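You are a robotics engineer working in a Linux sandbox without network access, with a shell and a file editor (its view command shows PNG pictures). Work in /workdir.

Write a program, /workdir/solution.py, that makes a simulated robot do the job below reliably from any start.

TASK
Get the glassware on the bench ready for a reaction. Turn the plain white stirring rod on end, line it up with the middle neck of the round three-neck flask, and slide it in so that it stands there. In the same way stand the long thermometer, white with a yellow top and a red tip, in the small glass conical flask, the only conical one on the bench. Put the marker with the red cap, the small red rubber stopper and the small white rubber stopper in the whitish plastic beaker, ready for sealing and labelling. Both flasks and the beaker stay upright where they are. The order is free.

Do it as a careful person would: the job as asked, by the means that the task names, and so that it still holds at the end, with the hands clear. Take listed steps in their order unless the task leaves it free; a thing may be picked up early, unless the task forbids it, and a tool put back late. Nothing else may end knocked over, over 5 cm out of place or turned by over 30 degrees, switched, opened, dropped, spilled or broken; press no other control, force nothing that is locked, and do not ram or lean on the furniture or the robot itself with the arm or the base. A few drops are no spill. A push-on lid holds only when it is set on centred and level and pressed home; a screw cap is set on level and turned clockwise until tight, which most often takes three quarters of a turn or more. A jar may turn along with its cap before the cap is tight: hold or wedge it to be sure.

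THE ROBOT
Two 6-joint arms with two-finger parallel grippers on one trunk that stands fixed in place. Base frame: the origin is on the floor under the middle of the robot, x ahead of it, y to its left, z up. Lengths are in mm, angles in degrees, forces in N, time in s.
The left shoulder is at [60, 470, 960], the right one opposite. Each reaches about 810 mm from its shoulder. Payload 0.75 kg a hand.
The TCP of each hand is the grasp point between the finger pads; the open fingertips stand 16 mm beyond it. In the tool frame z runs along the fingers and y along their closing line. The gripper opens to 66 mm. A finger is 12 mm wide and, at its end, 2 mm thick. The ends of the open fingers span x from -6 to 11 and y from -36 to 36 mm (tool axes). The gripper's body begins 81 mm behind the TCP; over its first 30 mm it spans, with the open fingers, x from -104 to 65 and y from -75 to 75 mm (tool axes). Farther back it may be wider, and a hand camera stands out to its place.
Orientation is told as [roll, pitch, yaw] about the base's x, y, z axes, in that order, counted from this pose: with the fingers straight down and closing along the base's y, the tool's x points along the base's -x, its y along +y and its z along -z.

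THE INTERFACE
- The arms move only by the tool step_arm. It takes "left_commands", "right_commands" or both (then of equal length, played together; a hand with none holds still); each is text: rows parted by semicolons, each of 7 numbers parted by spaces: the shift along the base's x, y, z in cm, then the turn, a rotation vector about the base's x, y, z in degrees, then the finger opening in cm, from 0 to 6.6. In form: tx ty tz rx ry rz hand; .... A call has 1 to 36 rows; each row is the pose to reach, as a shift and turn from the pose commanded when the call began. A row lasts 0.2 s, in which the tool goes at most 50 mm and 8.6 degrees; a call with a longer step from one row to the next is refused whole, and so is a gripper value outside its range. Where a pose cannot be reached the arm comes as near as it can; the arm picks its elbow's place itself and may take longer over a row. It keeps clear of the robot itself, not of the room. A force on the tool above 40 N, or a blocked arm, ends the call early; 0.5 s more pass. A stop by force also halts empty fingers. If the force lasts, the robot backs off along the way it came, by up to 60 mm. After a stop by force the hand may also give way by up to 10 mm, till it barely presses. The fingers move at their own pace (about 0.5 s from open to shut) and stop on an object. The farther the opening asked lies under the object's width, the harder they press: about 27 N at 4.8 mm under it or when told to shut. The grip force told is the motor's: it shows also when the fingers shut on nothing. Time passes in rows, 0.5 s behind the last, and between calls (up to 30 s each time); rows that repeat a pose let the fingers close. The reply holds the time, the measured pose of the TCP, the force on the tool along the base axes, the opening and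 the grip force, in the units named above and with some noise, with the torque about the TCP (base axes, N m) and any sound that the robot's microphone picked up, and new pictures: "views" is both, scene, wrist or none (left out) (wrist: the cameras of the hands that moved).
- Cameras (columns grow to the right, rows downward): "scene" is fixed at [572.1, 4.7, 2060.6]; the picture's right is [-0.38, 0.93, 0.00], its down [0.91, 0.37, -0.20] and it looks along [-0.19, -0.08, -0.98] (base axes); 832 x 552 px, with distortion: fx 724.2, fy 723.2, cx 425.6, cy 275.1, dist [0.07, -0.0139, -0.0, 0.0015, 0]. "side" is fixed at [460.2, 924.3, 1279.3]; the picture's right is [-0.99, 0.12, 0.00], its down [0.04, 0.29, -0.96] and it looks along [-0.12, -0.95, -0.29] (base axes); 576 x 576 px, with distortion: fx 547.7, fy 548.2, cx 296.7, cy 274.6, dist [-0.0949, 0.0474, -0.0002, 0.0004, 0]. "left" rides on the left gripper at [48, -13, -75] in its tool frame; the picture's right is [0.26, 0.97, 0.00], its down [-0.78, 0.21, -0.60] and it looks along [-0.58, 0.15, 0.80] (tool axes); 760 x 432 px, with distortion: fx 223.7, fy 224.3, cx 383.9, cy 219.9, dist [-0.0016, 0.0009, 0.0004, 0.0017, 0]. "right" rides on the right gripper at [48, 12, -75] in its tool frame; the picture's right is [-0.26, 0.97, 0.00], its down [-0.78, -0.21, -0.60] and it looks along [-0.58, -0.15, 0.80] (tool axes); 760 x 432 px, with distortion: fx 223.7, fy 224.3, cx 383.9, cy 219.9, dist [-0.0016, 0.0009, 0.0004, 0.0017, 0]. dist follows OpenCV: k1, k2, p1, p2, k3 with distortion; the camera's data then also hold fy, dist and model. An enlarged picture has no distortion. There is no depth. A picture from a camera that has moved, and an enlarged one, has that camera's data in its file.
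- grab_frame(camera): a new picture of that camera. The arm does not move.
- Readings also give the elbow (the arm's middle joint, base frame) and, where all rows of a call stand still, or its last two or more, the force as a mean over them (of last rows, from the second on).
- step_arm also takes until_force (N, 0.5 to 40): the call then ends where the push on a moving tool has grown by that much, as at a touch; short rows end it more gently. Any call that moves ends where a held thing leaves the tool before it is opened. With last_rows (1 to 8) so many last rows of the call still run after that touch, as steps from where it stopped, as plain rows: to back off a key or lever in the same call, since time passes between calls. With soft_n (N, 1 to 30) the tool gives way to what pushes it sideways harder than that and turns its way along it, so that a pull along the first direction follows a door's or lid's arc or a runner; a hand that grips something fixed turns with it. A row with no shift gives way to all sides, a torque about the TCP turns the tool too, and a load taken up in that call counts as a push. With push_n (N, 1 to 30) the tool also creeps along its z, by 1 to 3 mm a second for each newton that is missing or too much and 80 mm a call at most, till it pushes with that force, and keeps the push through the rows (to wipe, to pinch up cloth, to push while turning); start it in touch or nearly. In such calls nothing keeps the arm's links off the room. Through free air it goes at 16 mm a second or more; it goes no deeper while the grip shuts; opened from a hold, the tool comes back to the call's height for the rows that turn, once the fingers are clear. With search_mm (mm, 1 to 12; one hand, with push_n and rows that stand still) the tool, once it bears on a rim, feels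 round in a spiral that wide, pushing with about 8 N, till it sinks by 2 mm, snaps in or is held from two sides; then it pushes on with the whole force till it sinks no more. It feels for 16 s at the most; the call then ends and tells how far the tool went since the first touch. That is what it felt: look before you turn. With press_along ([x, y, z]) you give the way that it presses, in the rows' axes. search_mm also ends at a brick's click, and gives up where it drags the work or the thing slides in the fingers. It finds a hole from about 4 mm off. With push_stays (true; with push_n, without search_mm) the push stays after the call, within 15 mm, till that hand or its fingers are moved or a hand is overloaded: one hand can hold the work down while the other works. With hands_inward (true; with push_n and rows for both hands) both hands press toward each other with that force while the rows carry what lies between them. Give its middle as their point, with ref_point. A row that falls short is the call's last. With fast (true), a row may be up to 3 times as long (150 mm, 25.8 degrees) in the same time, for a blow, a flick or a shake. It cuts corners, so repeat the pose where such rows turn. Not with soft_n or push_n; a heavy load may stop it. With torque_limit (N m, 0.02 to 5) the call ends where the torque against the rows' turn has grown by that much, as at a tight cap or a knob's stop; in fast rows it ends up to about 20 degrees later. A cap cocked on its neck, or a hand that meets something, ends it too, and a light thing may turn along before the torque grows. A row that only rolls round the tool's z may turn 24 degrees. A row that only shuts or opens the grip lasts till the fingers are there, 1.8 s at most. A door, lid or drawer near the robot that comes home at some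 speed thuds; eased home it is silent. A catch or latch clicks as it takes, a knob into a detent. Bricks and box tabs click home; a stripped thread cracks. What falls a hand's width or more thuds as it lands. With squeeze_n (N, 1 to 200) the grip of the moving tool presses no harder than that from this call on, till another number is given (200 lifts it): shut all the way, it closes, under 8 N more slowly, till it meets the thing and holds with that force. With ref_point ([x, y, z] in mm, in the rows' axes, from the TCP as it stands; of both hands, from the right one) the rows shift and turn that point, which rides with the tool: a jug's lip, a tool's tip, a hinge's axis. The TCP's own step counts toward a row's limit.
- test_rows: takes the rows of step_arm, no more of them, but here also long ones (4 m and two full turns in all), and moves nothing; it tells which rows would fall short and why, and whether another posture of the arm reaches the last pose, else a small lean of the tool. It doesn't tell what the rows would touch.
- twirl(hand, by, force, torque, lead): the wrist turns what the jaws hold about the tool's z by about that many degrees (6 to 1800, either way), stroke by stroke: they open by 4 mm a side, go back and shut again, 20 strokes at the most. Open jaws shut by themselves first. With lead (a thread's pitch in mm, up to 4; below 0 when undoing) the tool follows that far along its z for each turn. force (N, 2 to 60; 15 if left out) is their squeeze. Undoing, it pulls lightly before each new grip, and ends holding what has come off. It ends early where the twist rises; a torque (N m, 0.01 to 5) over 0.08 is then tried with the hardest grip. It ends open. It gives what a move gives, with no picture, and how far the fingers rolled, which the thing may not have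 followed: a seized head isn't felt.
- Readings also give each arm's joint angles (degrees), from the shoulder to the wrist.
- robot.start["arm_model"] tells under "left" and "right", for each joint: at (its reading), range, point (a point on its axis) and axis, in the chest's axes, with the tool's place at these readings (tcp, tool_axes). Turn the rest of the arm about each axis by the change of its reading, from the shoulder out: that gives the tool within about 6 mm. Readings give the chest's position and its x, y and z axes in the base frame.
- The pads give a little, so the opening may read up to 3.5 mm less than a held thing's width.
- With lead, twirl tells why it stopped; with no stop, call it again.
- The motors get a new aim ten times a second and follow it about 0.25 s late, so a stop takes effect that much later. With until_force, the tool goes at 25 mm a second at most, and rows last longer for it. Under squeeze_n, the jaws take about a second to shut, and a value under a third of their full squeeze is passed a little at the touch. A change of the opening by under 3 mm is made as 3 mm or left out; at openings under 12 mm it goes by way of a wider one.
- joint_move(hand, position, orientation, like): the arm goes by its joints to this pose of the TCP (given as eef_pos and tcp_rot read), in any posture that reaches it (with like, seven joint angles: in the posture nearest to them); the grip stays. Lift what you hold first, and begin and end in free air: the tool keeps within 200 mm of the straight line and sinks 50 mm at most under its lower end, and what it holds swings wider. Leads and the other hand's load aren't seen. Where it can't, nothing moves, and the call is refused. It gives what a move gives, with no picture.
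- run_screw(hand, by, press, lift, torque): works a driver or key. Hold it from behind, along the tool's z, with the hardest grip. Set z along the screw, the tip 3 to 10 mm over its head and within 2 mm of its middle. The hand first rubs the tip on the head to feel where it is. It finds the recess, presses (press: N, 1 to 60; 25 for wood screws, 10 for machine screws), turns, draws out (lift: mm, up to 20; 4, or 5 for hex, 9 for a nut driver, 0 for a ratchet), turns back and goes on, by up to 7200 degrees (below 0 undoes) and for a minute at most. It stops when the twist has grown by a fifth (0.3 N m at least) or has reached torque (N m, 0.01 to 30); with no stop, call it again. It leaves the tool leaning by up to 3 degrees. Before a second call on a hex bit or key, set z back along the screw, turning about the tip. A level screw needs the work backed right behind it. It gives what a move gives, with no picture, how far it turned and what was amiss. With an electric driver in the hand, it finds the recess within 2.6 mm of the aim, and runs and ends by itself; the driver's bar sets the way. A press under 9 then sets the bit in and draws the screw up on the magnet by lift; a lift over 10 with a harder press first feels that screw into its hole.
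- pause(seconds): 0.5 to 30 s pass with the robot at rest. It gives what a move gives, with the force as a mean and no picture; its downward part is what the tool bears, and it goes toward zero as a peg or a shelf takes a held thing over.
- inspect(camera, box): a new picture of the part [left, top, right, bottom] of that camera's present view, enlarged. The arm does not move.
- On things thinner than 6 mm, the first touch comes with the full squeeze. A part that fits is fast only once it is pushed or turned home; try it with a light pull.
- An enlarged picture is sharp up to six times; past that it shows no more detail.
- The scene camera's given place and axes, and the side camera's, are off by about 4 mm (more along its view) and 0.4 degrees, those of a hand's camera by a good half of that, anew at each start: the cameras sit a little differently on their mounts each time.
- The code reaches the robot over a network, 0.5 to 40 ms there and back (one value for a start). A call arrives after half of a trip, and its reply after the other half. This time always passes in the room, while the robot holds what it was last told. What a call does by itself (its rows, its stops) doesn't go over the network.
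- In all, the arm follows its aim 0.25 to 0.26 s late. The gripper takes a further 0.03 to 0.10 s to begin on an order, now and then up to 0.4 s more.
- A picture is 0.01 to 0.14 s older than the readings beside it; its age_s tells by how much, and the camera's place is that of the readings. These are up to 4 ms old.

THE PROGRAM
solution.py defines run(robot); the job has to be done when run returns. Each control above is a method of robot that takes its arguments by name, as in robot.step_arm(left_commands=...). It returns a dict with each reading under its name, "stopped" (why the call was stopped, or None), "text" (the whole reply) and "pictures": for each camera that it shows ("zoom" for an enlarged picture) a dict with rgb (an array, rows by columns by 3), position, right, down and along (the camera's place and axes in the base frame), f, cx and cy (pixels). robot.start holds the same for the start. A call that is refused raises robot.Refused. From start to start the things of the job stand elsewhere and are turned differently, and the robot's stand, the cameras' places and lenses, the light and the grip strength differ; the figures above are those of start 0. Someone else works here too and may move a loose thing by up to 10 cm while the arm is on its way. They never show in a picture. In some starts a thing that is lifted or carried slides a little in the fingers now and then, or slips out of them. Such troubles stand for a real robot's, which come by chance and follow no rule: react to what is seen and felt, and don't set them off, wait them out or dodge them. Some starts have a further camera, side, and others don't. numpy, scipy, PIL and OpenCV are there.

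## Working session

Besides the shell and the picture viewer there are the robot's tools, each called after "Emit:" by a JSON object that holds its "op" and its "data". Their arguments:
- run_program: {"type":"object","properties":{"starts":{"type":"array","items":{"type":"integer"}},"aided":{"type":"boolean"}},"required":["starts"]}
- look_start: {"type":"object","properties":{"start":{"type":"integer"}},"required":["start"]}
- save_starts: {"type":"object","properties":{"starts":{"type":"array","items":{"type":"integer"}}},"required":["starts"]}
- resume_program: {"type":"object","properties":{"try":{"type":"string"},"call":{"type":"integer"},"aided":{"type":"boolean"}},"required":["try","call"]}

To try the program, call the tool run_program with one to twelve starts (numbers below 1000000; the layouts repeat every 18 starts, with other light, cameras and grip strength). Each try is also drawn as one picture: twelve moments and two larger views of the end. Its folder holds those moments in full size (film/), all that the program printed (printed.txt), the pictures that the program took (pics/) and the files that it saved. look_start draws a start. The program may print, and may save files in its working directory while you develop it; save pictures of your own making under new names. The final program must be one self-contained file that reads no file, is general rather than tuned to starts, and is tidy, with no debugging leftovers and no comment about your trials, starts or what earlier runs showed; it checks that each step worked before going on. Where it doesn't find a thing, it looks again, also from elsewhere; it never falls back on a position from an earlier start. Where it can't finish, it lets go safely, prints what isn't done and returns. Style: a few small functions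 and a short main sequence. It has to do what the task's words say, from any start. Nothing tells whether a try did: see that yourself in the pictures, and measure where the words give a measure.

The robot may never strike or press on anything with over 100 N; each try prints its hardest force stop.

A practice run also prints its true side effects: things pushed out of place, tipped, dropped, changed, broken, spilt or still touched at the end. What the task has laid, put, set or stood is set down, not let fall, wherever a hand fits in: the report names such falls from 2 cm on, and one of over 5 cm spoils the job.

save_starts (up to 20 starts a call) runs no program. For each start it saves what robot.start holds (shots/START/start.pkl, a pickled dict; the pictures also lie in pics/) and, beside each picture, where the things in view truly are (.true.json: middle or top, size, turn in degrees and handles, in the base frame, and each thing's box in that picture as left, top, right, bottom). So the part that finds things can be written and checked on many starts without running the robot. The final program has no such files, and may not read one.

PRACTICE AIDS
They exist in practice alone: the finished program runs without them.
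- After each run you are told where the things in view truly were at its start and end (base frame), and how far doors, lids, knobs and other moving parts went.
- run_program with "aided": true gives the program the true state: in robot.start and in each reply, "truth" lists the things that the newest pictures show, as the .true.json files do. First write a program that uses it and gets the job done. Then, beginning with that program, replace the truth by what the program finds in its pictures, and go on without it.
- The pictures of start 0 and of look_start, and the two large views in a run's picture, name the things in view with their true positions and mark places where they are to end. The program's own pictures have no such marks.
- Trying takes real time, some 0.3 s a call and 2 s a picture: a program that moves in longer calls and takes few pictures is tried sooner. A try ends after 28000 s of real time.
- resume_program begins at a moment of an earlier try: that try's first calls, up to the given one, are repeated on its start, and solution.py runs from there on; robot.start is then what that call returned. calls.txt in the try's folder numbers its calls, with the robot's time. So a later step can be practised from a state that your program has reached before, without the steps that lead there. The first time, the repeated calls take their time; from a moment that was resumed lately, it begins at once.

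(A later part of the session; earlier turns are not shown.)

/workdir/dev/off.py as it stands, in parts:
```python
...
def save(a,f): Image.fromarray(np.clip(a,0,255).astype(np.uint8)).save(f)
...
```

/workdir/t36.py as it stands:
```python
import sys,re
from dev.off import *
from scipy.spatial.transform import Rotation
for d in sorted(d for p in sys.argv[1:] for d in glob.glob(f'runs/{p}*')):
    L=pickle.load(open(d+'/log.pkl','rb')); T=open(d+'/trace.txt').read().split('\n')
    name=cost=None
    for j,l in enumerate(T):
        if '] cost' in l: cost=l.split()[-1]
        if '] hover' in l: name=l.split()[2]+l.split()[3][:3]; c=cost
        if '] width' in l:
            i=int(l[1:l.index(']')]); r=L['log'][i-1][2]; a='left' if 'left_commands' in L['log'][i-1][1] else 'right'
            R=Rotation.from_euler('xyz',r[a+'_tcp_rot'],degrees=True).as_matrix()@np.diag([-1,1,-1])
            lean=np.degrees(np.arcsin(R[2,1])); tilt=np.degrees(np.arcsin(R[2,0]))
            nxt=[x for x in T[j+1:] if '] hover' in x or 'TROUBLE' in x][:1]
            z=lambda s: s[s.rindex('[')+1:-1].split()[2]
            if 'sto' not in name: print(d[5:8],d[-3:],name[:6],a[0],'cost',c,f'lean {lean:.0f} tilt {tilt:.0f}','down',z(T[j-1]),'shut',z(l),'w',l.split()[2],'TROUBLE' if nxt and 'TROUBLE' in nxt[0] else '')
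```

Emit:
{"op": "run_program", "data": {"starts": [215,216,217,219,220,221,222,223,224,231], "aided": true}}

```text
start 215: the program ran to its end; ended at 611 s after 260 calls; force stops 0; side effects: none; picture: runs/009_start215/film.png
truly, at the start (base frame, mm): red septum middle [282.0, 176.0, 887.0], turned -117.0 degrees; plastic beaker middle [367.0, 60.0, 927.0], turned 112.0 degrees; white septum middle [285.0, 247.0, 887.0], turned -173.0 degrees; red marker middle [389.0, -162.0, 887.0], turned -83.0 degrees; white stirring rod middle [391.0, 359.0, 884.0], turned 83.0 degrees; clean three-neck flask middle [520.0, 190.0, 943.0], turned -90.0 degrees; lab thermometer middle [494.0, -265.0, 885.0], turned -177.0 degrees; conical flask middle [444.0, -70.0, 942.0], turned 103.0 degrees; gas ballast knob middle [485.0, -750.0, 1054.0], turned to 0.0 degrees (shut 0.0, open 180.0); sponge middle [600.0, -420.0, 896.0]; cork ring middle [520.0, 100.0, 891.0], turned -90.0 degrees; vacuum pump switch middle [615.0, -704.0, 1010.0], turned to 8.0 degrees (shut -8.0, open 8.0); straight condenser middle [596.0, 168.0, 892.0], turned 180.0 degrees
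truly, at the end (base frame, mm): red septum middle [369.0, 51.0, 892.0], turned -68.0 degrees; plastic beaker middle [367.0, 59.0, 927.0], turned 112.0 degrees; white septum middle [380.0, 50.0, 902.0], turned -169.0 degrees; red marker middle [354.0, 58.0, 943.0], turned -177.0 degrees; white stirring rod middle [522.0, 190.0, 987.0], turned -151.0 degrees; clean three-neck flask middle [520.0, 190.0, 943.0], turned -90.0 degrees; lab thermometer middle [432.0, -78.0, 1027.0], turned -141.0 degrees; conical flask middle [444.0, -70.0, 942.0], turned 103.0 degrees; gas ballast knob middle [485.0, -750.0, 1054.0], turned to 0.0 degrees (shut 0.0, open 180.0); braided steel hose middle [341.0, -909.0, 1011.0]; bench cleaner bottle middle [590.0, 570.0, 992.0], turned -90.0 degrees
truly, parts that move: gas ballast knob turns from 0 (shut) to 180 (open) degrees: 0 at the start, 0 to 0 on the way, 0 at the end; vacuum pump switch turns from -8 (shut) to 8 (open) degrees: 8 at the start, 8 to 8 on the way, 8 at the end; bench cleaner bottle trigger turns from 0 (shut) to 20 (open) degrees: -0 at the start, -0 to -0 on the way, -0 at the end; centrifuge speed knob turns from 0 (shut) to 270 (open) degrees: 0 at the start, 0 to 0 on the way, 0 at the end; centrifuge power button slides from 0 (shut) to 2 (open) mm: -0 at the start, -0 to -0 on the way, -0 at the end; tool drawer slides from 0 (shut) to 360 (open) mm: 0 at the start, 0 to 0 on the way, 0 at the end; sample drawer slides from 0 (shut) to 360 (open) mm: 0 at the start, 0 to 0 on the way, 0 at the end; cleaning drawer slides from 0 (shut) to 360 (open) mm: 0 at the start, 0 to 0 on the way, 0 at the end

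start 216: the program ran to its end; ended at 663 s after 317 calls; force stops 0; side effects: none; picture: runs/009_start216/film.png
truly, at the start (base frame, mm): red septum middle [357.0, 132.0, 887.0], turned 32.0 degrees; plastic beaker middle [453.0, -1.0, 927.0], turned 54.0 degrees; white septum middle [337.0, 34.0, 887.0], turned 69.0 degrees; red marker middle [360.0, -158.0, 887.0], turned -175.0 degrees; white stirring rod middle [541.0, 314.0, 884.0], turned 164.0 degrees; clean three-neck flask middle [570.0, 140.0, 943.0], turned -90.0 degrees; lab thermometer middle [441.0, -351.0, 885.0], turned -51.0 degrees; conical flask middle [518.0, -122.0, 942.0], turned -86.0 degrees; bench cleaner bottle trigger middle [640.0, 551.0, 1060.0], turned to -0.0 degrees (shut 0.0, open 20.0); bench cleaner bottle middle [640.0, 520.0, 992.0], turned -90.0 degrees; gas ballast knob middle [535.0, -800.0, 1054.0], turned to 0.0 degrees (shut 0.0, open 180.0); sponge middle [650.0, -470.0, 896.0]; watch glass middle [650.0, 400.0, 885.0], turned -90.0 degrees
truly, at the end (base frame, mm): red septum middle [456.0, 12.0, 892.0], turned 35.0 degrees; plastic beaker middle [453.0, -1.0, 927.0], turned 54.0 degrees; white septum middle [446.0, -15.0, 892.0], turned 30.0 degrees; red marker middle [437.0, 2.0, 943.0], turned 108.0 degrees; white stirring rod middle [569.0, 142.0, 986.0], turned -111.0 degrees; clean three-neck flask middle [570.0, 140.0, 943.0], turned -90.0 degrees; lab thermometer middle [509.0, -133.0, 1027.0], turned -130.0 degrees; conical flask middle [518.0, -122.0, 942.0], turned -86.0 degrees; gas ballast knob middle [535.0, -800.0, 1054.0], turned to 0.0 degrees (shut 0.0, open 180.0)
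truly, parts that move: bench cleaner bottle trigger turns from 0 (shut) to 20 (open) degrees: -0 at the start, -0 to -0 on the way, -0 at the end; gas ballast knob turns from 0 (shut) to 180 (open) degrees: 0 at the start, 0 to 0 on the way, 0 at the end; centrifuge speed knob turns from 0 (shut) to 270 (open) degrees: 0 at the start, 0 to 0 on the way, 0 at the end; tool drawer slides from 0 (shut) to 360 (open) mm: 0 at the start, 0 to 0 on the way, 0 at the end; sample drawer slides from 0 (shut) to 360 (open) mm: 0 at the start, 0 to 0 on the way, 0 at the end; vacuum pump switch turns from -8 (shut) to 8 (open) degrees: 8 at the start, 8 to 8 on the way, 8 at the end; bench clamp jaw slides from -5 (shut) to 9 (open) mm: 0 at the start, 0 to 0 on the way, 0 at the end

start 217: the program ran to its end; ended at 631 s after 258 calls; force stops 0; side effects: none; picture: runs/009_start217/film.png
truly, at the start (base frame, mm): red septum middle [362.0, 147.0, 887.0], turned -135.0 degrees; plastic beaker middle [312.0, -55.0, 927.0], turned 23.0 degrees; white septum middle [235.0, 116.0, 887.0], turned -144.0 degrees; red marker middle [267.0, -164.0, 887.0], turned -80.0 degrees; white stirring rod middle [472.0, 375.0, 884.0], turned -179.0 degrees; clean three-neck flask middle [470.0, 190.0, 943.0], turned -90.0 degrees; lab thermometer middle [351.0, -211.0, 885.0], turned 0.0 degrees; conical flask middle [449.0, -81.0, 942.0], turned 71.0 degrees; gas ballast knob middle [435.0, -750.0, 1054.0], turned to 0.0 degrees (shut 0.0, open 180.0); cork ring middle [470.0, 100.0, 891.0], turned -90.0 degrees; sponge middle [550.0, -420.0, 896.0]; straight condenser middle [546.0, 168.0, 892.0], turned 180.0 degrees; vacuum pump switch middle [565.0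, -704.0, 1010.0], turned to 8.0 degrees (shut -8.0, open 8.0); test tube middle [643.0, 168.0, 959.0], turned 107.0 degrees; test tube middle [643.0, 229.0, 959.0], turned 119.0 degrees; test tube middle [639.0, 259.0, 959.0], turned 158.0 degrees
truly, at the end (base frame, mm): red septum middle [307.0, -43.0, 892.0], turned -79.0 degrees; plastic beaker middle [312.0, -55.0, 927.0], turned 23.0 degrees; white septum middle [317.0, -63.0, 892.0], turned -164.0 degrees; red marker middle [297.0, -56.0, 943.0], turned -78.0 degrees; white stirring rod middle [465.0, 192.0, 987.0], turned -6.0 degrees; clean three-neck flask middle [470.0, 190.0, 943.0], turned -90.0 degrees; lab thermometer middle [444.0, -89.0, 1033.0], turned -119.0 degrees; conical flask middle [449.0, -81.0, 942.0], turned 71.0 degrees; gas ballast knob middle [435.0, -750.0, 1054.0], turned to 0.0 degrees (shut 0.0, open 180.0); bench cleaner bottle trigger middle [540.0, 601.0, 1060.0], turned to -0.0 degrees (shut 0.0, open 20.0); braided steel hose middle [291.0, -909.0, 1011.0]; bench cleaner bottle middle [540.0, 570.0, 992.0], turned -90.0 degrees; vacuum pump switch middle [565.0, -704.0, 1010.0], turned to 8.0 degrees (shut -8.0, open 8.0)
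truly, parts that move: gas ballast knob turns from 0 (shut) to 180 (open) degrees: 0 at the start, 0 to 0 on the way, 0 at the end; vacuum pump switch turns from -8 (shut) to 8 (open) degrees: 8 at the start, 8 to 8 on the way, 8 at the end; bench cleaner bottle trigger turns from 0 (shut) to 20 (open) degrees: -0 at the start, -0 to -0 on the way, -0 at the end; sample drawer slides from 0 (shut) to 360 (open) mm: 0 at the start, 0 to 0 on the way, 0 at the end; centrifuge speed knob turns from 0 (shut) to 270 (open) degrees: 0 at the start, 0 to 0 on the way, 0 at the end; centrifuge power button slides from 0 (shut) to 2 (open) mm: -0 at the start, -0 to -0 on the way, -0 at the end; tool drawer slides from 0 (shut) to 360 (open) mm: 0 at the start, 0 to 0 on the way, 0 at the end; bench clamp jaw slides from -5 (shut) to 9 (open) mm: 0 at the start, 0 to 0 on the way, 0 at the end
Trouble: the stirring rod is no longer where it was.

start 219: the program ran to its end; ended at 621 s after 256 calls; force stops 0; side effects: none; picture: runs/009_start219/film.png
truly, at the start (base frame, mm): red septum middle [339.0, 206.0, 887.0], turned -51.0 degrees; plastic beaker middle [269.0, 143.0, 927.0], turned -73.0 degrees; white septum middle [355.0, 103.0, 887.0], turned 111.0 degrees; red marker middle [278.0, -103.0, 887.0], turned 110.0 degrees; white stirring rod middle [364.0, 285.0, 884.0], turned -82.0 degrees; clean three-neck flask middle [470.0, 190.0, 943.0], turned -90.0 degrees; lab thermometer middle [362.0, -301.0, 885.0], turned 1.0 degrees; conical flask middle [459.0, -40.0, 942.0], turned -80.0 degrees; gas ballast knob middle [435.0, -750.0, 1054.0], turned to 0.0 degrees (shut 0.0, open 180.0); sponge middle [550.0, -420.0, 896.0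]; cork ring middle [470.0, 100.0, 891.0], turned -90.0 degrees; vacuum pump switch middle [565.0, -704.0, 1010.0], turned to 8.0 degrees (shut -8.0, open 8.0); straight condenser middle [546.0, 168.0, 892.0], turned 180.0 degrees; vacuum pump middle [565.0, -774.0, 997.0], turned -90.0 degrees; sample drawer middle [406.0, -440.0, 734.0], slid to 0.0 (shut 0.0, open 360.0)
truly, at the end (base frame, mm): red septum middle [272.0, 153.0, 892.0], turned -38.0 degrees; plastic beaker middle [270.0, 143.0, 927.0], turned -73.0 degrees; white septum middle [276.0, 129.0, 892.0], turned -127.0 degrees; red marker middle [257.0, 143.0, 943.0], turned -36.0 degrees; white stirring rod middle [475.0, 188.0, 987.0], turned 27.0 degrees; clean three-neck flask middle [470.0, 190.0, 943.0], turned -90.0 degrees; lab thermometer middle [455.0, -49.0, 1033.0], turned -120.0 degrees; conical flask middle [459.0, -40.0, 942.0], turned -80.0 degrees; gas ballast knob middle [435.0, -750.0, 1054.0], turned to 0.0 degrees (shut 0.0, open 180.0); braided steel hose middle [291.0, -909.0, 1011.0]; bench cleaner bottle middle [540.0, 570.0, 992.0], turned -90.0 degrees; vacuum pump switch middle [565.0, -704.0, 1010.0], turned to 8.0 degrees (shut -8.0, open 8.0)
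truly, parts that move: gas ballast knob turns from 0 (shut) to 180 (open) degrees: 0 at the start, 0 to 0 on the way, 0 at the end; vacuum pump switch turns from -8 (shut) to 8 (open) degrees: 8 at the start, 8 to 8 on the way, 8 at the end; sample drawer slides from 0 (shut) to 360 (open) mm: 0 at the start, 0 to 0 on the way, 0 at the end; bench cleaner bottle trigger turns from 0 (shut) to 20 (open) degrees: -0 at the start, -0 to -0 on the way, -0 at the end; centrifuge speed knob turns from 0 (shut) to 270 (open) degrees: 0 at the start, 0 to 0 on the way, 0 at the end; tool drawer slides from 0 (shut) to 360 (open) mm: 0 at the start, 0 to 0 on the way, 0 at the end; bench clamp jaw slides from -5 (shut) to 9 (open) mm: 0 at the start, 0 to 0 on the way, 0 at the end

start 220: the program ran to its end; ended at 590 s after 276 calls; force stops 0; side effects: none; picture: runs/009_start220/film.png
truly, at the start (base frame, mm): red septum middle [446.0, 107.0, 887.0], turned -108.0 degrees; plastic beaker middle [344.0, -25.0, 927.0], turned -89.0 degrees; white septum middle [430.0, -2.0, 887.0], turned -81.0 degrees; red marker middle [336.0, -190.0, 887.0], turned 10.0 degrees; white stirring rod middle [491.0, 192.0, 884.0], turned -179.0 degrees; clean three-neck flask middle [570.0, 140.0, 943.0], turned -90.0 degrees; lab thermometer middle [463.0, -315.0, 885.0], turned -89.0 degrees; conical flask middle [518.0, -59.0, 942.0], turned 37.0 degrees; bench cleaner bottle trigger middle [640.0, 551.0, 1060.0], turned to -0.0 degrees (shut 0.0, open 20.0); bench cleaner bottle middle [640.0, 520.0, 992.0], turned -90.0 degrees
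truly, at the end (base frame, mm): red septum middle [339.0, -37.0, 892.0], turned -49.0 degrees; plastic beaker middle [344.0, -25.0, 927.0], turned -89.0 degrees; white septum middle [353.0, -24.0, 896.0], turned -115.0 degrees; red marker middle [330.0, -24.0, 943.0], turned 126.0 degrees; white stirring rod middle [571.0, 138.0, 986.0], turned 93.0 degrees; clean three-neck flask middle [570.0, 140.0, 943.0], turned -90.0 degrees; lab thermometer middle [508.0, -61.0, 1033.0], turned -165.0 degrees; conical flask middle [518.0, -59.0, 942.0], turned 37.0 degrees; gas ballast knob middle [535.0, -800.0, 1054.0], turned to 0.0 degrees (shut 0.0, open 180.0)
truly, parts that move: bench cleaner bottle trigger turns from 0 (shut) to 20 (open) degrees: -0 at the start, -0 to -0 on the way, -0 at the end; gas ballast knob turns from 0 (shut) to 180 (open) degrees: 0 at the start, 0 to 0 on the way, 0 at the end; centrifuge speed knob turns from 0 (shut) to 270 (open) degrees: 0 at the start, 0 to 0 on the way, 0 at the end; cleaning drawer slides from 0 (shut) to 360 (open) mm: 0 at the start, 0 to 0 on the way, 0 at the end; centrifuge power button slides from 0 (shut) to 2 (open) mm: -0 at the start, -0 to -0 on the way, -0 at the end; tool drawer slides from 0 (shut) to 360 (open) mm: 0 at the start, 0 to 0 on the way, 0 at the end; sample drawer slides from 0 (shut) to 360 (open) mm: 0 at the start, 0 to 0 on the way, 0 at the end; vacuum pump switch turns from -8 (shut) to 8 (open) degrees: 8 at the start, 8 to 8 on the way, 8 at the end

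start 221: the program ran to its end; ended at 659 s after 297 calls; force stops 0; side effects: none; picture: runs/009_start221/film.png
truly, at the start (base frame, mm): red septum middle [333.0, 53.0, 887.0], turned 61.0 degrees; plastic beaker middle [401.0, 40.0, 927.0], turned -178.0 degrees; white septum middle [352.0, 138.0, 887.0], turned 98.0 degrees; red marker middle [367.0, -35.0, 887.0], turned 83.0 degrees; white stirring rod middle [404.0, 286.0, 884.0], turned -165.0 degrees; clean three-neck flask middle [520.0, 190.0, 943.0], turned -90.0 degrees; lab thermometer middle [389.0, -228.0, 885.0], turned 101.0 degrees; conical flask middle [481.0, -185.0, 942.0], turned 156.0 degrees; gas ballast knob middle [485.0, -750.0, 1054.0], turned to 0.0 degrees (shut 0.0, open 180.0); sponge middle [600.0, -420.0, 896.0]; cork ring middle [520.0, 100.0, 891.0], turned -90.0 degrees; vacuum pump switch middle [615.0, -704.0, 1010.0], turned to 8.0 degrees (shut -8.0, open 8.0)
truly, at the end (base frame, mm): red septum middle [410.0, 30.0, 892.0], turned 76.0 degrees; plastic beaker middle [403.0, 40.0, 927.0], turned -178.0 degrees; white septum middle [397.0, 44.0, 892.0], turned 90.0 degrees; red marker middle [383.0, 39.0, 961.0], turned -63.0 degrees; white stirring rod middle [519.0, 190.0, 986.0], turned 89.0 degrees; clean three-neck flask middle [520.0, 190.0, 943.0], turned -90.0 degrees; lab thermometer middle [471.0, -182.0, 1033.0], turned 167.0 degrees; conical flask middle [481.0, -185.0, 942.0], turned 156.0 degrees; gas ballast knob middle [485.0, -750.0, 1054.0], turned to 0.0 degrees (shut 0.0, open 180.0); braided steel hose middle [341.0, -909.0, 1011.0]; bench cleaner bottle middle [590.0, 570.0, 992.0], turned -90.0 degrees
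truly, parts that move: gas ballast knob turns from 0 (shut) to 180 (open) degrees: 0 at the start, 0 to 0 on the way, 0 at the end; vacuum pump switch turns from -8 (shut) to 8 (open) degrees: 8 at the start, 8 to 8 on the way, 8 at the end; bench cleaner bottle trigger turns from 0 (shut) to 20 (open) degrees: -0 at the start, -0 to -0 on the way, -0 at the end; centrifuge speed knob turns from 0 (shut) to 270 (open) degrees: 0 at the start, 0 to 0 on the way, 0 at the end; tool drawer slides from 0 (shut) to 360 (open) mm: 0 at the start, 0 to 0 on the way, 0 at the end; sample drawer slides from 0 (shut) to 360 (open) mm: 0 at the start, 0 to 0 on the way, 0 at the end; centrifuge power button slides from 0 (shut) to 2 (open) mm: -0 at the start, -0 to -0 on the way, -0 at the end

start 222: the program ran to its end; ended at 640 s after 273 calls; force stops 0; side effects: none; picture: runs/009_start222/film.png
truly, at the start (base frame, mm): red septum middle [476.0, -10.0, 887.0], turned 156.0 degrees; plastic beaker middle [405.0, 108.0, 927.0], turned -157.0 degrees; white septum middle [362.0, 206.0, 887.0], turned 81.0 degrees; red marker middle [392.0, -59.0, 887.0], turned -168.0 degrees; white stirring rod middle [420.0, 375.0, 884.0], turned 175.0 degrees; clean three-neck flask middle [570.0, 190.0, 943.0], turned -90.0 degrees; lab thermometer middle [430.0, -288.0, 885.0], turned 145.0 degrees; conical flask middle [492.0, -127.0, 942.0], turned -31.0 degrees; gas ballast knob middle [535.0, -750.0, 1054.0], turned to 0.0 degrees (shut 0.0, open 180.0); cork ring middle [570.0, 100.0, 891.0], turned -90.0 degrees; sponge middle [650.0, -420.0, 896.0]
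truly, at the end (base frame, mm): red septum middle [406.0, 121.0, 892.0], turned -164.0 degrees; plastic beaker middle [405.0, 108.0, 927.0], turned -157.0 degrees; white septum middle [407.0, 103.0, 892.0], turned 2.0 degrees; red marker middle [394.0, 108.0, 943.0], turned -27.0 degrees; white stirring rod middle [565.0, 190.0, 986.0], turned -149.0 degrees; clean three-neck flask middle [570.0, 190.0, 943.0], turned -90.0 degrees; lab thermometer middle [482.0, -125.0, 1033.0], turned 165.0 degrees; conical flask middle [492.0, -127.0, 942.0], turned -31.0 degrees; gas ballast knob middle [535.0, -750.0, 1054.0], turned to 0.0 degrees (shut 0.0, open 180.0); braided steel hose middle [391.0, -909.0, 1011.0]
truly, parts that move: gas ballast knob turns from 0 (shut) to 180 (open) degrees: 0 at the start, 0 to 0 on the way, 0 at the end; bench cleaner bottle trigger turns from 0 (shut) to 20 (open) degrees: -0 at the start, -0 to -0 on the way, -0 at the end; centrifuge speed knob turns from 0 (shut) to 270 (open) degrees: 0 at the start, 0 to 0 on the way, 0 at the end; tool drawer slides from 0 (shut) to 360 (open) mm: 0 at the start, 0 to 0 on the way, 0 at the end; sample drawer slides from 0 (shut) to 360 (open) mm: 0 at the start, 0 to 0 on the way, 0 at the end; vacuum pump switch turns from -8 (shut) to 8 (open) degrees: 8 at the start, 8 to 8 on the way, 8 at the end; centrifuge power button slides from 0 (shut) to 2 (open) mm: -0 at the start, -0 to -0 on the way, -0 at the end
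Trouble: the red stopper is no longer where it was.

start 223: the program ran to its end; ended at 612 s after 266 calls; force stops 0; side effects: none; picture: runs/009_start223/film.png
truly, at the start (base frame, mm): red septum middle [350.0, 103.0, 887.0], turned 46.0 degrees; plastic beaker middle [456.0, 17.0, 927.0], turned -25.0 degrees; white septum middle [479.0, 146.0, 887.0], turned -150.0 degrees; red marker middle [372.0, -6.0, 887.0], turned -13.0 degrees; white stirring rod middle [496.0, 270.0, 884.0], turned 97.0 degrees; clean three-neck flask middle [570.0, 190.0, 943.0], turned -90.0 degrees; lab thermometer middle [424.0, -312.0, 885.0], turned -74.0 degrees; conical flask middle [540.0, -143.0, 942.0], turned 92.0 degrees; bench cleaner bottle trigger middle [640.0, 601.0, 1060.0], turned to -0.0 degrees (shut 0.0, open 20.0); gas ballast knob middle [535.0, -750.0, 1054.0], turned to 0.0 degrees (shut 0.0, open 180.0); bench cleaner bottle middle [640.0, 570.0, 992.0], turned -90.0 degrees; sponge middle [650.0, -420.0, 896.0]; watch glass middle [650.0, 450.0, 885.0], turned -90.0 degrees
truly, at the end (base frame, mm): red septum middle [457.0, 28.0, 892.0], turned 44.0 degrees; plastic beaker middle [460.0, 19.0, 927.0], turned -30.0 degrees; white septum middle [459.0, 5.0, 892.0], turned -157.0 degrees; red marker middle [442.0, 17.0, 943.0], turned 115.0 degrees; white stirring rod middle [573.0, 189.0, 986.0], turned -88.0 degrees; clean three-neck flask middle [570.0, 190.0, 943.0], turned -90.0 degrees; lab thermometer middle [526.0, -146.0, 1027.0], turned -159.0 degrees; conical flask middle [540.0, -143.0, 942.0], turned 92.0 degrees; gas ballast knob middle [535.0, -750.0, 1054.0], turned to 0.0 degrees (shut 0.0, open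 180.0); braided steel hose middle [391.0, -909.0, 1011.0]
truly, parts that move: bench cleaner bottle trigger turns from 0 (shut) to 20 (open) degrees: -0 at the start, -0 to -0 on the way, -0 at the end; gas ballast knob turns from 0 (shut) to 180 (open) degrees: 0 at the start, 0 to 0 on the way, 0 at the end; centrifuge speed knob turns from 0 (shut) to 270 (open) degrees: 0 at the start, 0 to 0 on the way, 0 at the end; tool drawer slides from 0 (shut) to 360 (open) mm: 0 at the start, 0 to 0 on the way, 0 at the end; sample drawer slides from 0 (shut) to 360 (open) mm: 0 at the start, 0 to 0 on the way, 0 at the end; vacuum pump switch turns from -8 (shut) to 8 (open) degrees: 8 at the start, 8 to 8 on the way, 8 at the end

start 224: the program ran to its end; ended at 730 s after 363 calls; force stops 0; side effects: none; picture: runs/009_start224/film.png
truly, at the start (base frame, mm): red septum middle [446.0, 33.0, 887.0], turned -156.0 degrees; plastic beaker middle [418.0, -38.0, 927.0], turned -24.0 degrees; white septum middle [374.0, 90.0, 887.0], turned -124.0 degrees; red marker middle [435.0, -171.0, 887.0], turned -64.0 degrees; white stirring rod middle [560.0, 252.0, 884.0], turned -16.0 degrees; clean three-neck flask middle [570.0, 90.0, 943.0], turned -90.0 degrees; lab thermometer middle [453.0, -291.0, 885.0], turned -176.0 degrees; conical flask middle [554.0, -103.0, 942.0], turned 180.0 degrees; bench cleaner bottle trigger middle [640.0, 501.0, 1060.0], turned to -0.0 degrees (shut 0.0, open 20.0); bench cleaner bottle middle [640.0, 470.0, 992.0], turned -90.0 degrees; sponge middle [650.0, -520.0, 896.0]
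truly, at the end (base frame, mm): red septum middle [413.0, -26.0, 892.0], turned -156.0 degrees; plastic beaker middle [418.0, -39.0, 927.0], turned -24.0 degrees; white septum middle [417.0, -46.0, 892.0], turned -112.0 degrees; red marker middle [401.0, -37.0, 943.0], turned 100.0 degrees; white stirring rod middle [573.0, 94.0, 986.0], turned 14.0 degrees; clean three-neck flask middle [570.0, 90.0, 943.0], turned -90.0 degrees; lab thermometer middle [551.0, -117.0, 1027.0], turned -103.0 degrees; conical flask middle [554.0, -103.0, 942.0], turned 180.0 degrees
truly, parts that move: bench cleaner bottle trigger turns from 0 (shut) to 20 (open) degrees: -0 at the start, -0 to -0 on the way, -0 at the end; cleaning drawer slides from 0 (shut) to 360 (open) mm: 0 at the start, 0 to 0 on the way, 0 at the end; centrifuge speed knob turns from 0 (shut) to 270 (open) degrees: 0 at the start, 0 to 0 on the way, 0 at the end; centrifuge power button slides from 0 (shut) to 2 (open) mm: -0 at the start, -0 to -0 on the way, -0 at the end; tool drawer slides from 0 (shut) to 360 (open) mm: 0 at the start, 0 to 0 on the way, 0 at the end; sample drawer slides from 0 (shut) to 360 (open) mm: 0 at the start, 0 to 0 on the way, 0 at the end; gas ballast knob turns from 0 (shut) to 180 (open) degrees: 0 at the start, 0 to 0 on the way, 0 at the end; vacuum pump switch turns from -8 (shut) to 8 (open) degrees: 8 at the start, 8 to 8 on the way, 8 at the end

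start 231: the program ran to its end; ended at 774 s after 336 calls; force stops 0; side effects: none; picture: runs/009_start231/film.png
truly, at the start (base frame, mm): red septum middle [436.0, -26.0, 887.0], turned -98.0 degrees; plastic beaker middle [283.0, -7.0, 927.0], turned -104.0 degrees; white septum middle [392.0, 62.0, 887.0], turned 70.0 degrees; red marker middle [254.0, -215.0, 887.0], turned 142.0 degrees; white stirring rod middle [474.0, 318.0, 884.0], turned 0.0 degrees; clean three-neck flask middle [470.0, 140.0, 943.0], turned -90.0 degrees; lab thermometer middle [401.0, -325.0, 885.0], turned -116.0 degrees; conical flask middle [465.0, -115.0, 942.0], turned -96.0 degrees; bench cleaner bottle trigger middle [540.0, 551.0, 1060.0], turned to -0.0 degrees (shut 0.0, open 20.0); bench cleaner bottle middle [540.0, 520.0, 992.0], turned -90.0 degrees; sponge middle [550.0, -470.0, 896.0]; gas ballast knob middle [435.0, -800.0, 1054.0], turned to 0.0 degrees (shut 0.0, open 180.0); watch glass middle [550.0, 400.0, 885.0], turned -90.0 degrees; vacuum pump switch middle [565.0, -754.0, 1010.0], turned to 8.0 degrees (shut -8.0, open 8.0); petri dish middle [560.0, 280.0, 887.0], turned -90.0 degrees; centrifuge speed knob middle [641.0, 390.0, 912.0], turned to 0.0 degrees (shut 0.0, open 270.0)
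truly, at the end (base frame, mm): red septum middle [295.0, 1.0, 892.0], turned 46.0 degrees; plastic beaker middle [283.0, -7.0, 927.0], turned -104.0 degrees; white septum middle [285.0, -13.0, 892.0], turned -25.0 degrees; red marker middle [267.0, -7.0, 943.0], turned 128.0 degrees; white stirring rod middle [473.0, 145.0, 986.0], turned -95.0 degrees; clean three-neck flask middle [470.0, 140.0, 943.0], turned -90.0 degrees; lab thermometer middle [474.0, -107.0, 1032.0], turned 50.0 degrees; conical flask middle [465.0, -115.0, 942.0], turned -96.0 degrees; gas ballast knob middle [435.0, -800.0, 1054.0], turned to 0.0 degrees (shut 0.0, open 180.0); bench cleaner bottle middle [540.0, 520.0, 992.0], turned -90.0 degrees; braided steel hose middle [291.0, -959.0, 1011.0]; vacuum pump switch middle [565.0, -754.0, 1010.0], turned to 8.0 degrees (shut -8.0, open 8.0)
truly, parts that move: bench cleaner bottle trigger turns from 0 (shut) to 20 (open) degrees: -0 at the start, -0 to -0 on the way, -0 at the end; gas ballast knob turns from 0 (shut) to 180 (open) degrees: 0 at the start, 0 to 0 on the way, 0 at the end; vacuum pump switch turns from -8 (shut) to 8 (open) degrees: 8 at the start, 8 to 8 on the way, 8 at the end; centrifuge speed knob turns from 0 (shut) to 270 (open) degrees: 0 at the start, 0 to 0 on the way, 0 at the end; sample drawer slides from 0 (shut) to 360 (open) mm: 0 at the start, 0 to 0 on the way, 0 at the end; centrifuge power button slides from 0 (shut) to 2 (open) mm: -0 at the start, -0 to -0 on the way, -0 at the end; bench clamp jaw slides from -5 (shut) to 9 (open) mm: 0 at the start, 0 to 0 on the way, 0 at the end; tool drawer slides from 0 (shut) to 360 (open) mm: 0 at the start, 0 to 0 on the way, 0 at the end
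Trouble: the red stopper is no longer where it was.
Trouble: the left arm was stopped: stopped in row 9 (left hand): the held thing left the tool; the commanded pose is now the measured one.
```

```bash
cd /workdir; python3 t36.py 009 | grep stirri; for s in 231 223; do echo == $s; grep -v "settle\|travel\|survey\|truth\|bearings\|look\|calibrated\|bottle" runs/009_start$s/trace.txt | cut -c1-130 | awk '/stirring/{exit}1'; done; cat t32.py
```

```text
009 215 stirri l cost 2.25 lean 0 tilt 13 down 0.31 shut 0.36 w 6.5 
009 216 stirri l cost 12.14 lean 6 tilt -12 down 1.55 shut 1.44 w 6.7 
009 217 stirri l cost 7.16 lean 5 tilt 10 down 0.63 shut 0.64 w 6.3 
009 219 stirri l cost 2.74 lean 3 tilt 9 down -0.29 shut -0.25 w 6.1 
009 220 stirri l cost 2.76 lean 0 tilt 14 down 0.39 shut 0.28 w 6.1 
009 221 stirri l cost 2.67 lean -2 tilt 8 down -0.07 shut 0.36 w 6.2 
009 222 stirri l cost 2.25 lean -0 tilt 8 down 0.14 shut 0.19 w 6.2 
009 223 stirri l cost 2.46 lean -2 tilt 9 down 0.79 shut 0.82 w 6.5 
009 224 stirri l cost 4.88 lean -10 tilt 0 down 0.56 shut 0.56 w 6.3 
009 224 stirri l cost 3.55 lean 2 tilt 9 down -1.01 shut -1.01 w 6.3 
009 231 stirri l cost 4.89 lean -6 tilt -0 down 0.47 shut 0.49 w 6.6 TROUBLE
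009 231 stirri l cost 15.22 lean -6 tilt 0 down 0.06 shut 0.06 w 6.3 
009 231 stirri l cost 2.25 lean -2 tilt 10 down -0.39 shut -0.45 w 6.6 
== 231
[59] cost 12.14
[62] hover red stopper 0.16 [-2.3  -0.82 -3.9  -8.9  10.62  4.1 ]
[62] TROUBLE the red stopper is no longer where it was
[73] cost 50.45
[76] hover red stopper 1.05 [-0.35  0.35  0.   -0.35  0.35  0.  ]
[79] down [-0.72  1.8   1.52]
[81] down [-0.32  1.42 -0.77]
[82] width 19.1 [-0.26  1.68 -1.11]
[83] cost 5.25
[86] there plastic beaker 0.51 [ 0.4 -0.2  0. ]
[88] drop [  3.37  15.5  -14.94] [ 0.27  0.71 -0.27] 19.1
[111] cost 13.85
[114] hover white stopper 1.0 [0. 0. 0. 0. 0. 0.]
[117] down [ 0.2  -0.93 -0.65]
[118] width 19.5 [ 0.46 -0.8  -0.55]
[119] cost 5.25
[122] there plastic beaker 0.64 [ 0.4 -0.2  0. ]
[124] drop [ 1.44 -8.72 -7.6 ] [-0.55  0.66 -0.88] 19.8
[147] hemmed 3.34 0.0
[147] cost 3.34
[149] hover marker 0.92 [0.75 0.94 0.   0.75 0.94 0.  ]
[157] down [0.41 0.01 0.7 ]
[158] width 10.9 [0.41 0.01 0.7 ]
[159] cost 2.21
[160] cost 7.01
[163] there plastic beaker 0.9 [ 0.4 -0.2  0. ]
[164] held marker 0.9 [ 0.98  0.   -1.59 -0.03  0.    0.2 ]
[166] held marker 0.93 [ 1.57  0.    0.87  1.57 -0.    0.87]
[172] lower [-1.31  1.1   1.67]
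[174] lower [-0.67  0.52  0.72]
[176] lower [-0.88 -0.11  0.8 ]
[178] lower [-0.66 -1.22 -0.59]
[180] lower [-1.29 -0.24 -1.61]
[184] standing marker 0.33 [ -2.45  -1.73 -10.8   -2.45  -1.73 -10.8 ]
[196] hemmed 23.33 4.89
[196] cost 4.89
== 223
[59] cost 14.62
[62] hover red stopper 1.12 [-0.35  0.7   0.   -0.35  0.7   0.  ]
[65] down [ 0.07  0.07 -0.3 ]
[66] width 19.8 [ 0.07  0.07 -0.3 ]
[67] cost 14.61
[69] there plastic beaker 0.79 [-0.2  0.4  0. ]
[72] drop [-1.89  8.43  2.58] [-0.84 -0.02 -3.18] 19.8
[95] cost 14.34
[98] hover white stopper 1.05 [-1.05  0.35  0.   -1.05  0.35  0.  ]
[106] down [ 0.26  0.4  -0.8 ]
[107] width 19.8 [ 0.27 -0.47 -0.18]
[108] cost 10.01
[110] there plastic beaker 0.58 [-0.2  0.4  0. ]
[112] drop [ 1.5  -9.1  -1.92] [ 0.27 -0.36 -0.42] 19.8
[135] hemmed 3.48 2.33
[135] cost 3.48
[138] hover marker 0.85 [1.02 1.6  0.   1.02 1.6  0.  ]
[143] down [1.74 0.7  0.99]
[144] width 11.0 [1.16 0.4  0.73]
[145] cost 2.73
[147] cost 7.0
[150] there plastic beaker 0.98 [-0.2  0.4  0. ]
[151] held marker 0.89 [ 2.24  0.   -1.47  2.24  0.   -1.47]
[153] held marker 0.92 [0.92 0.   0.9  0.31 0.   1.97]
[158] lower [-1.09 -0.14  0.74]
[160] lower [-1.35  1.12  1.41]
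[162] lower [-1.01  1.13  0.44]
[164] lower [-1.6   1.4   0.19]
[166] lower [-1.47  1.53 -0.03]
[170] standing marker 0.35 [ 0.2   0.08 -9.82 -2.5  -0.95 -9.86]
[182] hemmed 2.46 1.12
[182] cost 2.46
"""error of the held stick along the fingers (tool z), against the truth; and tracking error"""
from dev.calextra import *
for d in sorted(glob.glob(f'runs/{sys.argv[1]}_*')):
    L=load_run(d); T=open(d+'/trace.txt').read().split('\n'); out=[]
    for p in L['pics']:
        if p['by'][0] in ('lower','stand_in_vessel'):
            tr={t['name']:t for t in L['log'][p['call']-1][2]['truth']}; st,v,nm,_=PAIR[0]
            for cam,a in p['arms'].items():
                if st in tr and v in tr and a['opening']==0 and np.linalg.norm(a['pose'][:2,3]-p['found'][nm][:2])<30:
                    line=[l for l in T if l.startswith(f"[{p['call']}] truth")][0]; own=np.array(line.split('tip [')[1][:-1].split(),float)
                    true=np.array(tr[st]['centre'])-tr[v]['centre']; R=a['pose'][:3,:3]; z=unit(R[:2,2]); y=R[:2,1]
                    out.append([own[:2]@y,own[:2]@z,(true-own)[:2]@y,(true-own)[:2]@z,tr[st]['centre'][2]-102.5-(own[2]+1007)]); c=cam; hd=heading(z)
    out=np.array(out); print(d[-3:],c,f'yaw {hd:.0f} own y,z max',np.abs(out[:,:2]).max(0).round(1),'true-own y,z,height',out[:,2:].mean(0).round(1),[l.split('flask')[1] for l in T if 'there three' in l])
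```

View /workdir/runs/009_start221/film.png

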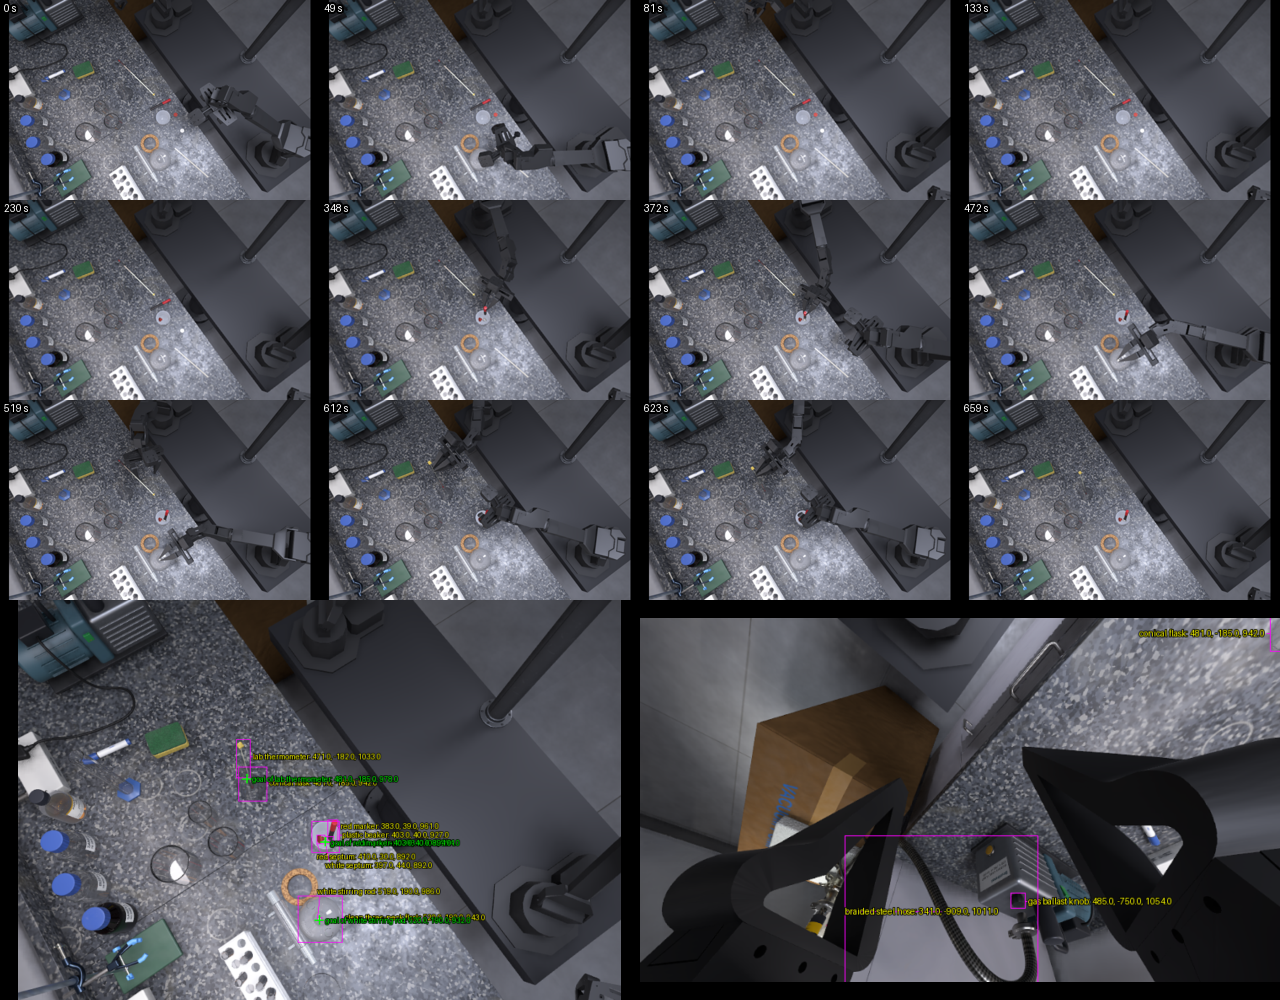

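```bash
cd /workdir && python3 -c "
from PIL import Image
im=Image.open('runs/009_start221/film.png').crop((200,720,520,950)); im.resize((960,690),Image.LANCZOS).save('v/a.png')"
grep -v "settle\|travel\|truth\|bearings\|look\|calibrated\|bottle" runs/009_start231/trace.txt | cut -c1-130 | awk '/hemmed 23/{f=1} f' | grep -v "survey \(cork\|tall\|small\|plas\|con\|thr\|the\)" | head -32
sed -i 's/    out=np.array(out); print/    if not out: continue\n    out=np.array(out); print/' t32.py; python3 t32.py 008; python3 t32.py 009
```

```text
[196] hemmed 23.33 4.89
[196] cost 4.89
[198] hover stirring rod 0.96 [0.03 1.8  0.   0.03 1.8  0.  ]
[201] down [ 1.37 -0.46  1.3 ]
[203] down [ 1.68 -0.32  0.47]
[204] width 6.6 [ 1.8  -0.06  0.49]
[205] cost 4.77
[207] TROUBLE the left arm was stopped: stopped in row 9 (left hand): the held thing left the tool; the commanded pose is now the 
[217] survey stirring rod 1.06 [502.56 415.92 885.   502.12 210.92 885.  ]
[217] hemmed 57.3 15.22
[217] cost 15.22
[220] hover stirring rod 0.94 [ 0.92  2.39  0.   -0.87  2.41  0.  ]
[223] down [ 2.   -1.06  1.24]
[225] down [1.44 0.35 0.06]
[226] width 6.3 [1.44 0.35 0.06]
[227] cost 5.47
[242] survey stirring rod 1.11 [330.04 184.69 885.   434.3  361.2  885.  ]
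[242] cost 2.25
[245] hover stirring rod 0.84 [ 0.15 -1.49  0.   -1.39 -0.57  0.  ]
[248] down [-0.2  -0.11 -0.39]
[249] width 6.6 [-0.45 -0.3  -0.45]
[250] cost 1.0
[252] cost 11.94
[256] there three-neck flask 0.78 [0.4 0.4 0. ]
[257] held stirring rod 0.78 [ 1.29  0.   -0.38  1.28  0.   -0.38]
[259] held stirring rod 0.67 [0.49 0.   0.7  0.49 0.   0.7 ]
[266] lower [0.07 0.89 1.28]
[268] lower [0.73 0.21 2.22]
[270] lower [-0.27 -0.3   2.07]
[272] lower [-0.68  0.95 -1.4 ]
[274] lower [ 0.14 -1.34  1.39]
[278] standing stirring rod 0.66 [ 1.01 -1.4  -4.22 -3.6   4.98 -4.37]
200 left yaw -73 own y,z max [0.6 1.9] true-own y,z,height [-0.6 -0.5  0.8] [' 0.8 [-0.2 -0.2  0. ]']
207 left yaw -63 own y,z max [0.6 0.8] true-own y,z,height [ 0.6 -0.7 -1.4] [' 0.83 [0.4 0.4 0. ]']
208 left yaw -63 own y,z max [3.  2.5] true-own y,z,height [-0.9 -0.9 -3. ] [' 0.71 [ 0.4 -0.2  0. ]']
209 left yaw -72 own y,z max [0.9 1.6] true-own y,z,height [ 1.4 -1.7 -2.9] [' 0.66 [1.  2.8 0. ]']
210 left yaw -58 own y,z max [1.3 1.2] true-own y,z,height [ 0.3 -0.1  2.3] [' 0.86 [0.4 0.4 0. ]']
211 left yaw -64 own y,z max [0.6 1. ] true-own y,z,height [-0.6 -0.9 -1.9] [' 0.77 [ 0.4 -0.2  0. ]']
212 left yaw -66 own y,z max [0.9 1. ] true-own y,z,height [-0.2 -0.   0.1] [' 1.13 [-0.2 -0.2  0. ]']
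213 left yaw -19 own y,z max [2.4 1.3] true-own y,z,height [-0.6 -0.  -1.6] [' 0.65 [0.4 0.4 0. ]']
214 left yaw -73 own y,z max [1.9 0.8] true-own y,z,height [ 1.1  0.6 -1.7] [' 0.91 [-0.2  0.4  0. ]']
215 left yaw -61 own y,z max [1.6 0.4] true-own y,z,height [ 0.1 -0.6  2.2] [' 0.93 [-0.2 -0.2  0. ]']
216 left yaw -13 own y,z max [1.9 2. ] true-own y,z,height [0.1 0.1 2.1] [' 0.82 [0.4 0.4 0. ]']
217 left yaw -65 own y,z max [1.  0.9] true-own y,z,height [-0.7 -2.   0.6] [' 0.89 [ 0.4 -0.2  0. ]']
219 left yaw -64 own y,z max [1.4 0.9] true-own y,z,height [-0.   0.8 -0.4] [' 1.0 [-0.2  0.4  0. ]']
220 left yaw -3 own y,z max [1.1 2.9] true-own y,z,height [-2.6  2.   1.4] [' 0.66 [-0.2 -0.2  0. ]']
221 left yaw -1 own y,z max [2.6 1.3] true-own y,z,height [ 1.6 -1.4 -1.7] [' 0.64 [2.2 1.  0. ]']
222 left yaw -59 own y,z max [1.9 1.4] true-own y,z,height [-0.7  0.1 -1.6] [' 0.86 [-0.2 -0.2  0. ]']
223 left yaw 1 own y,z max [0.9 0.9] true-own y,z,height [0.3 3.3 0. ] [' 0.76 [-0.2 -0.8  0. ]']
224 left yaw -67 own y,z max [2.1 0.7] true-own y,z,height [ 0.  -0.  -1.2] [' 0.78 [ 0.4 -0.2  0. ]']
231 left yaw -69 own y,z max [0.8 1.3] true-own y,z,height [-0.   1.1  0.6] [' 0.78 [0.4 0.4 0. ]']
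```

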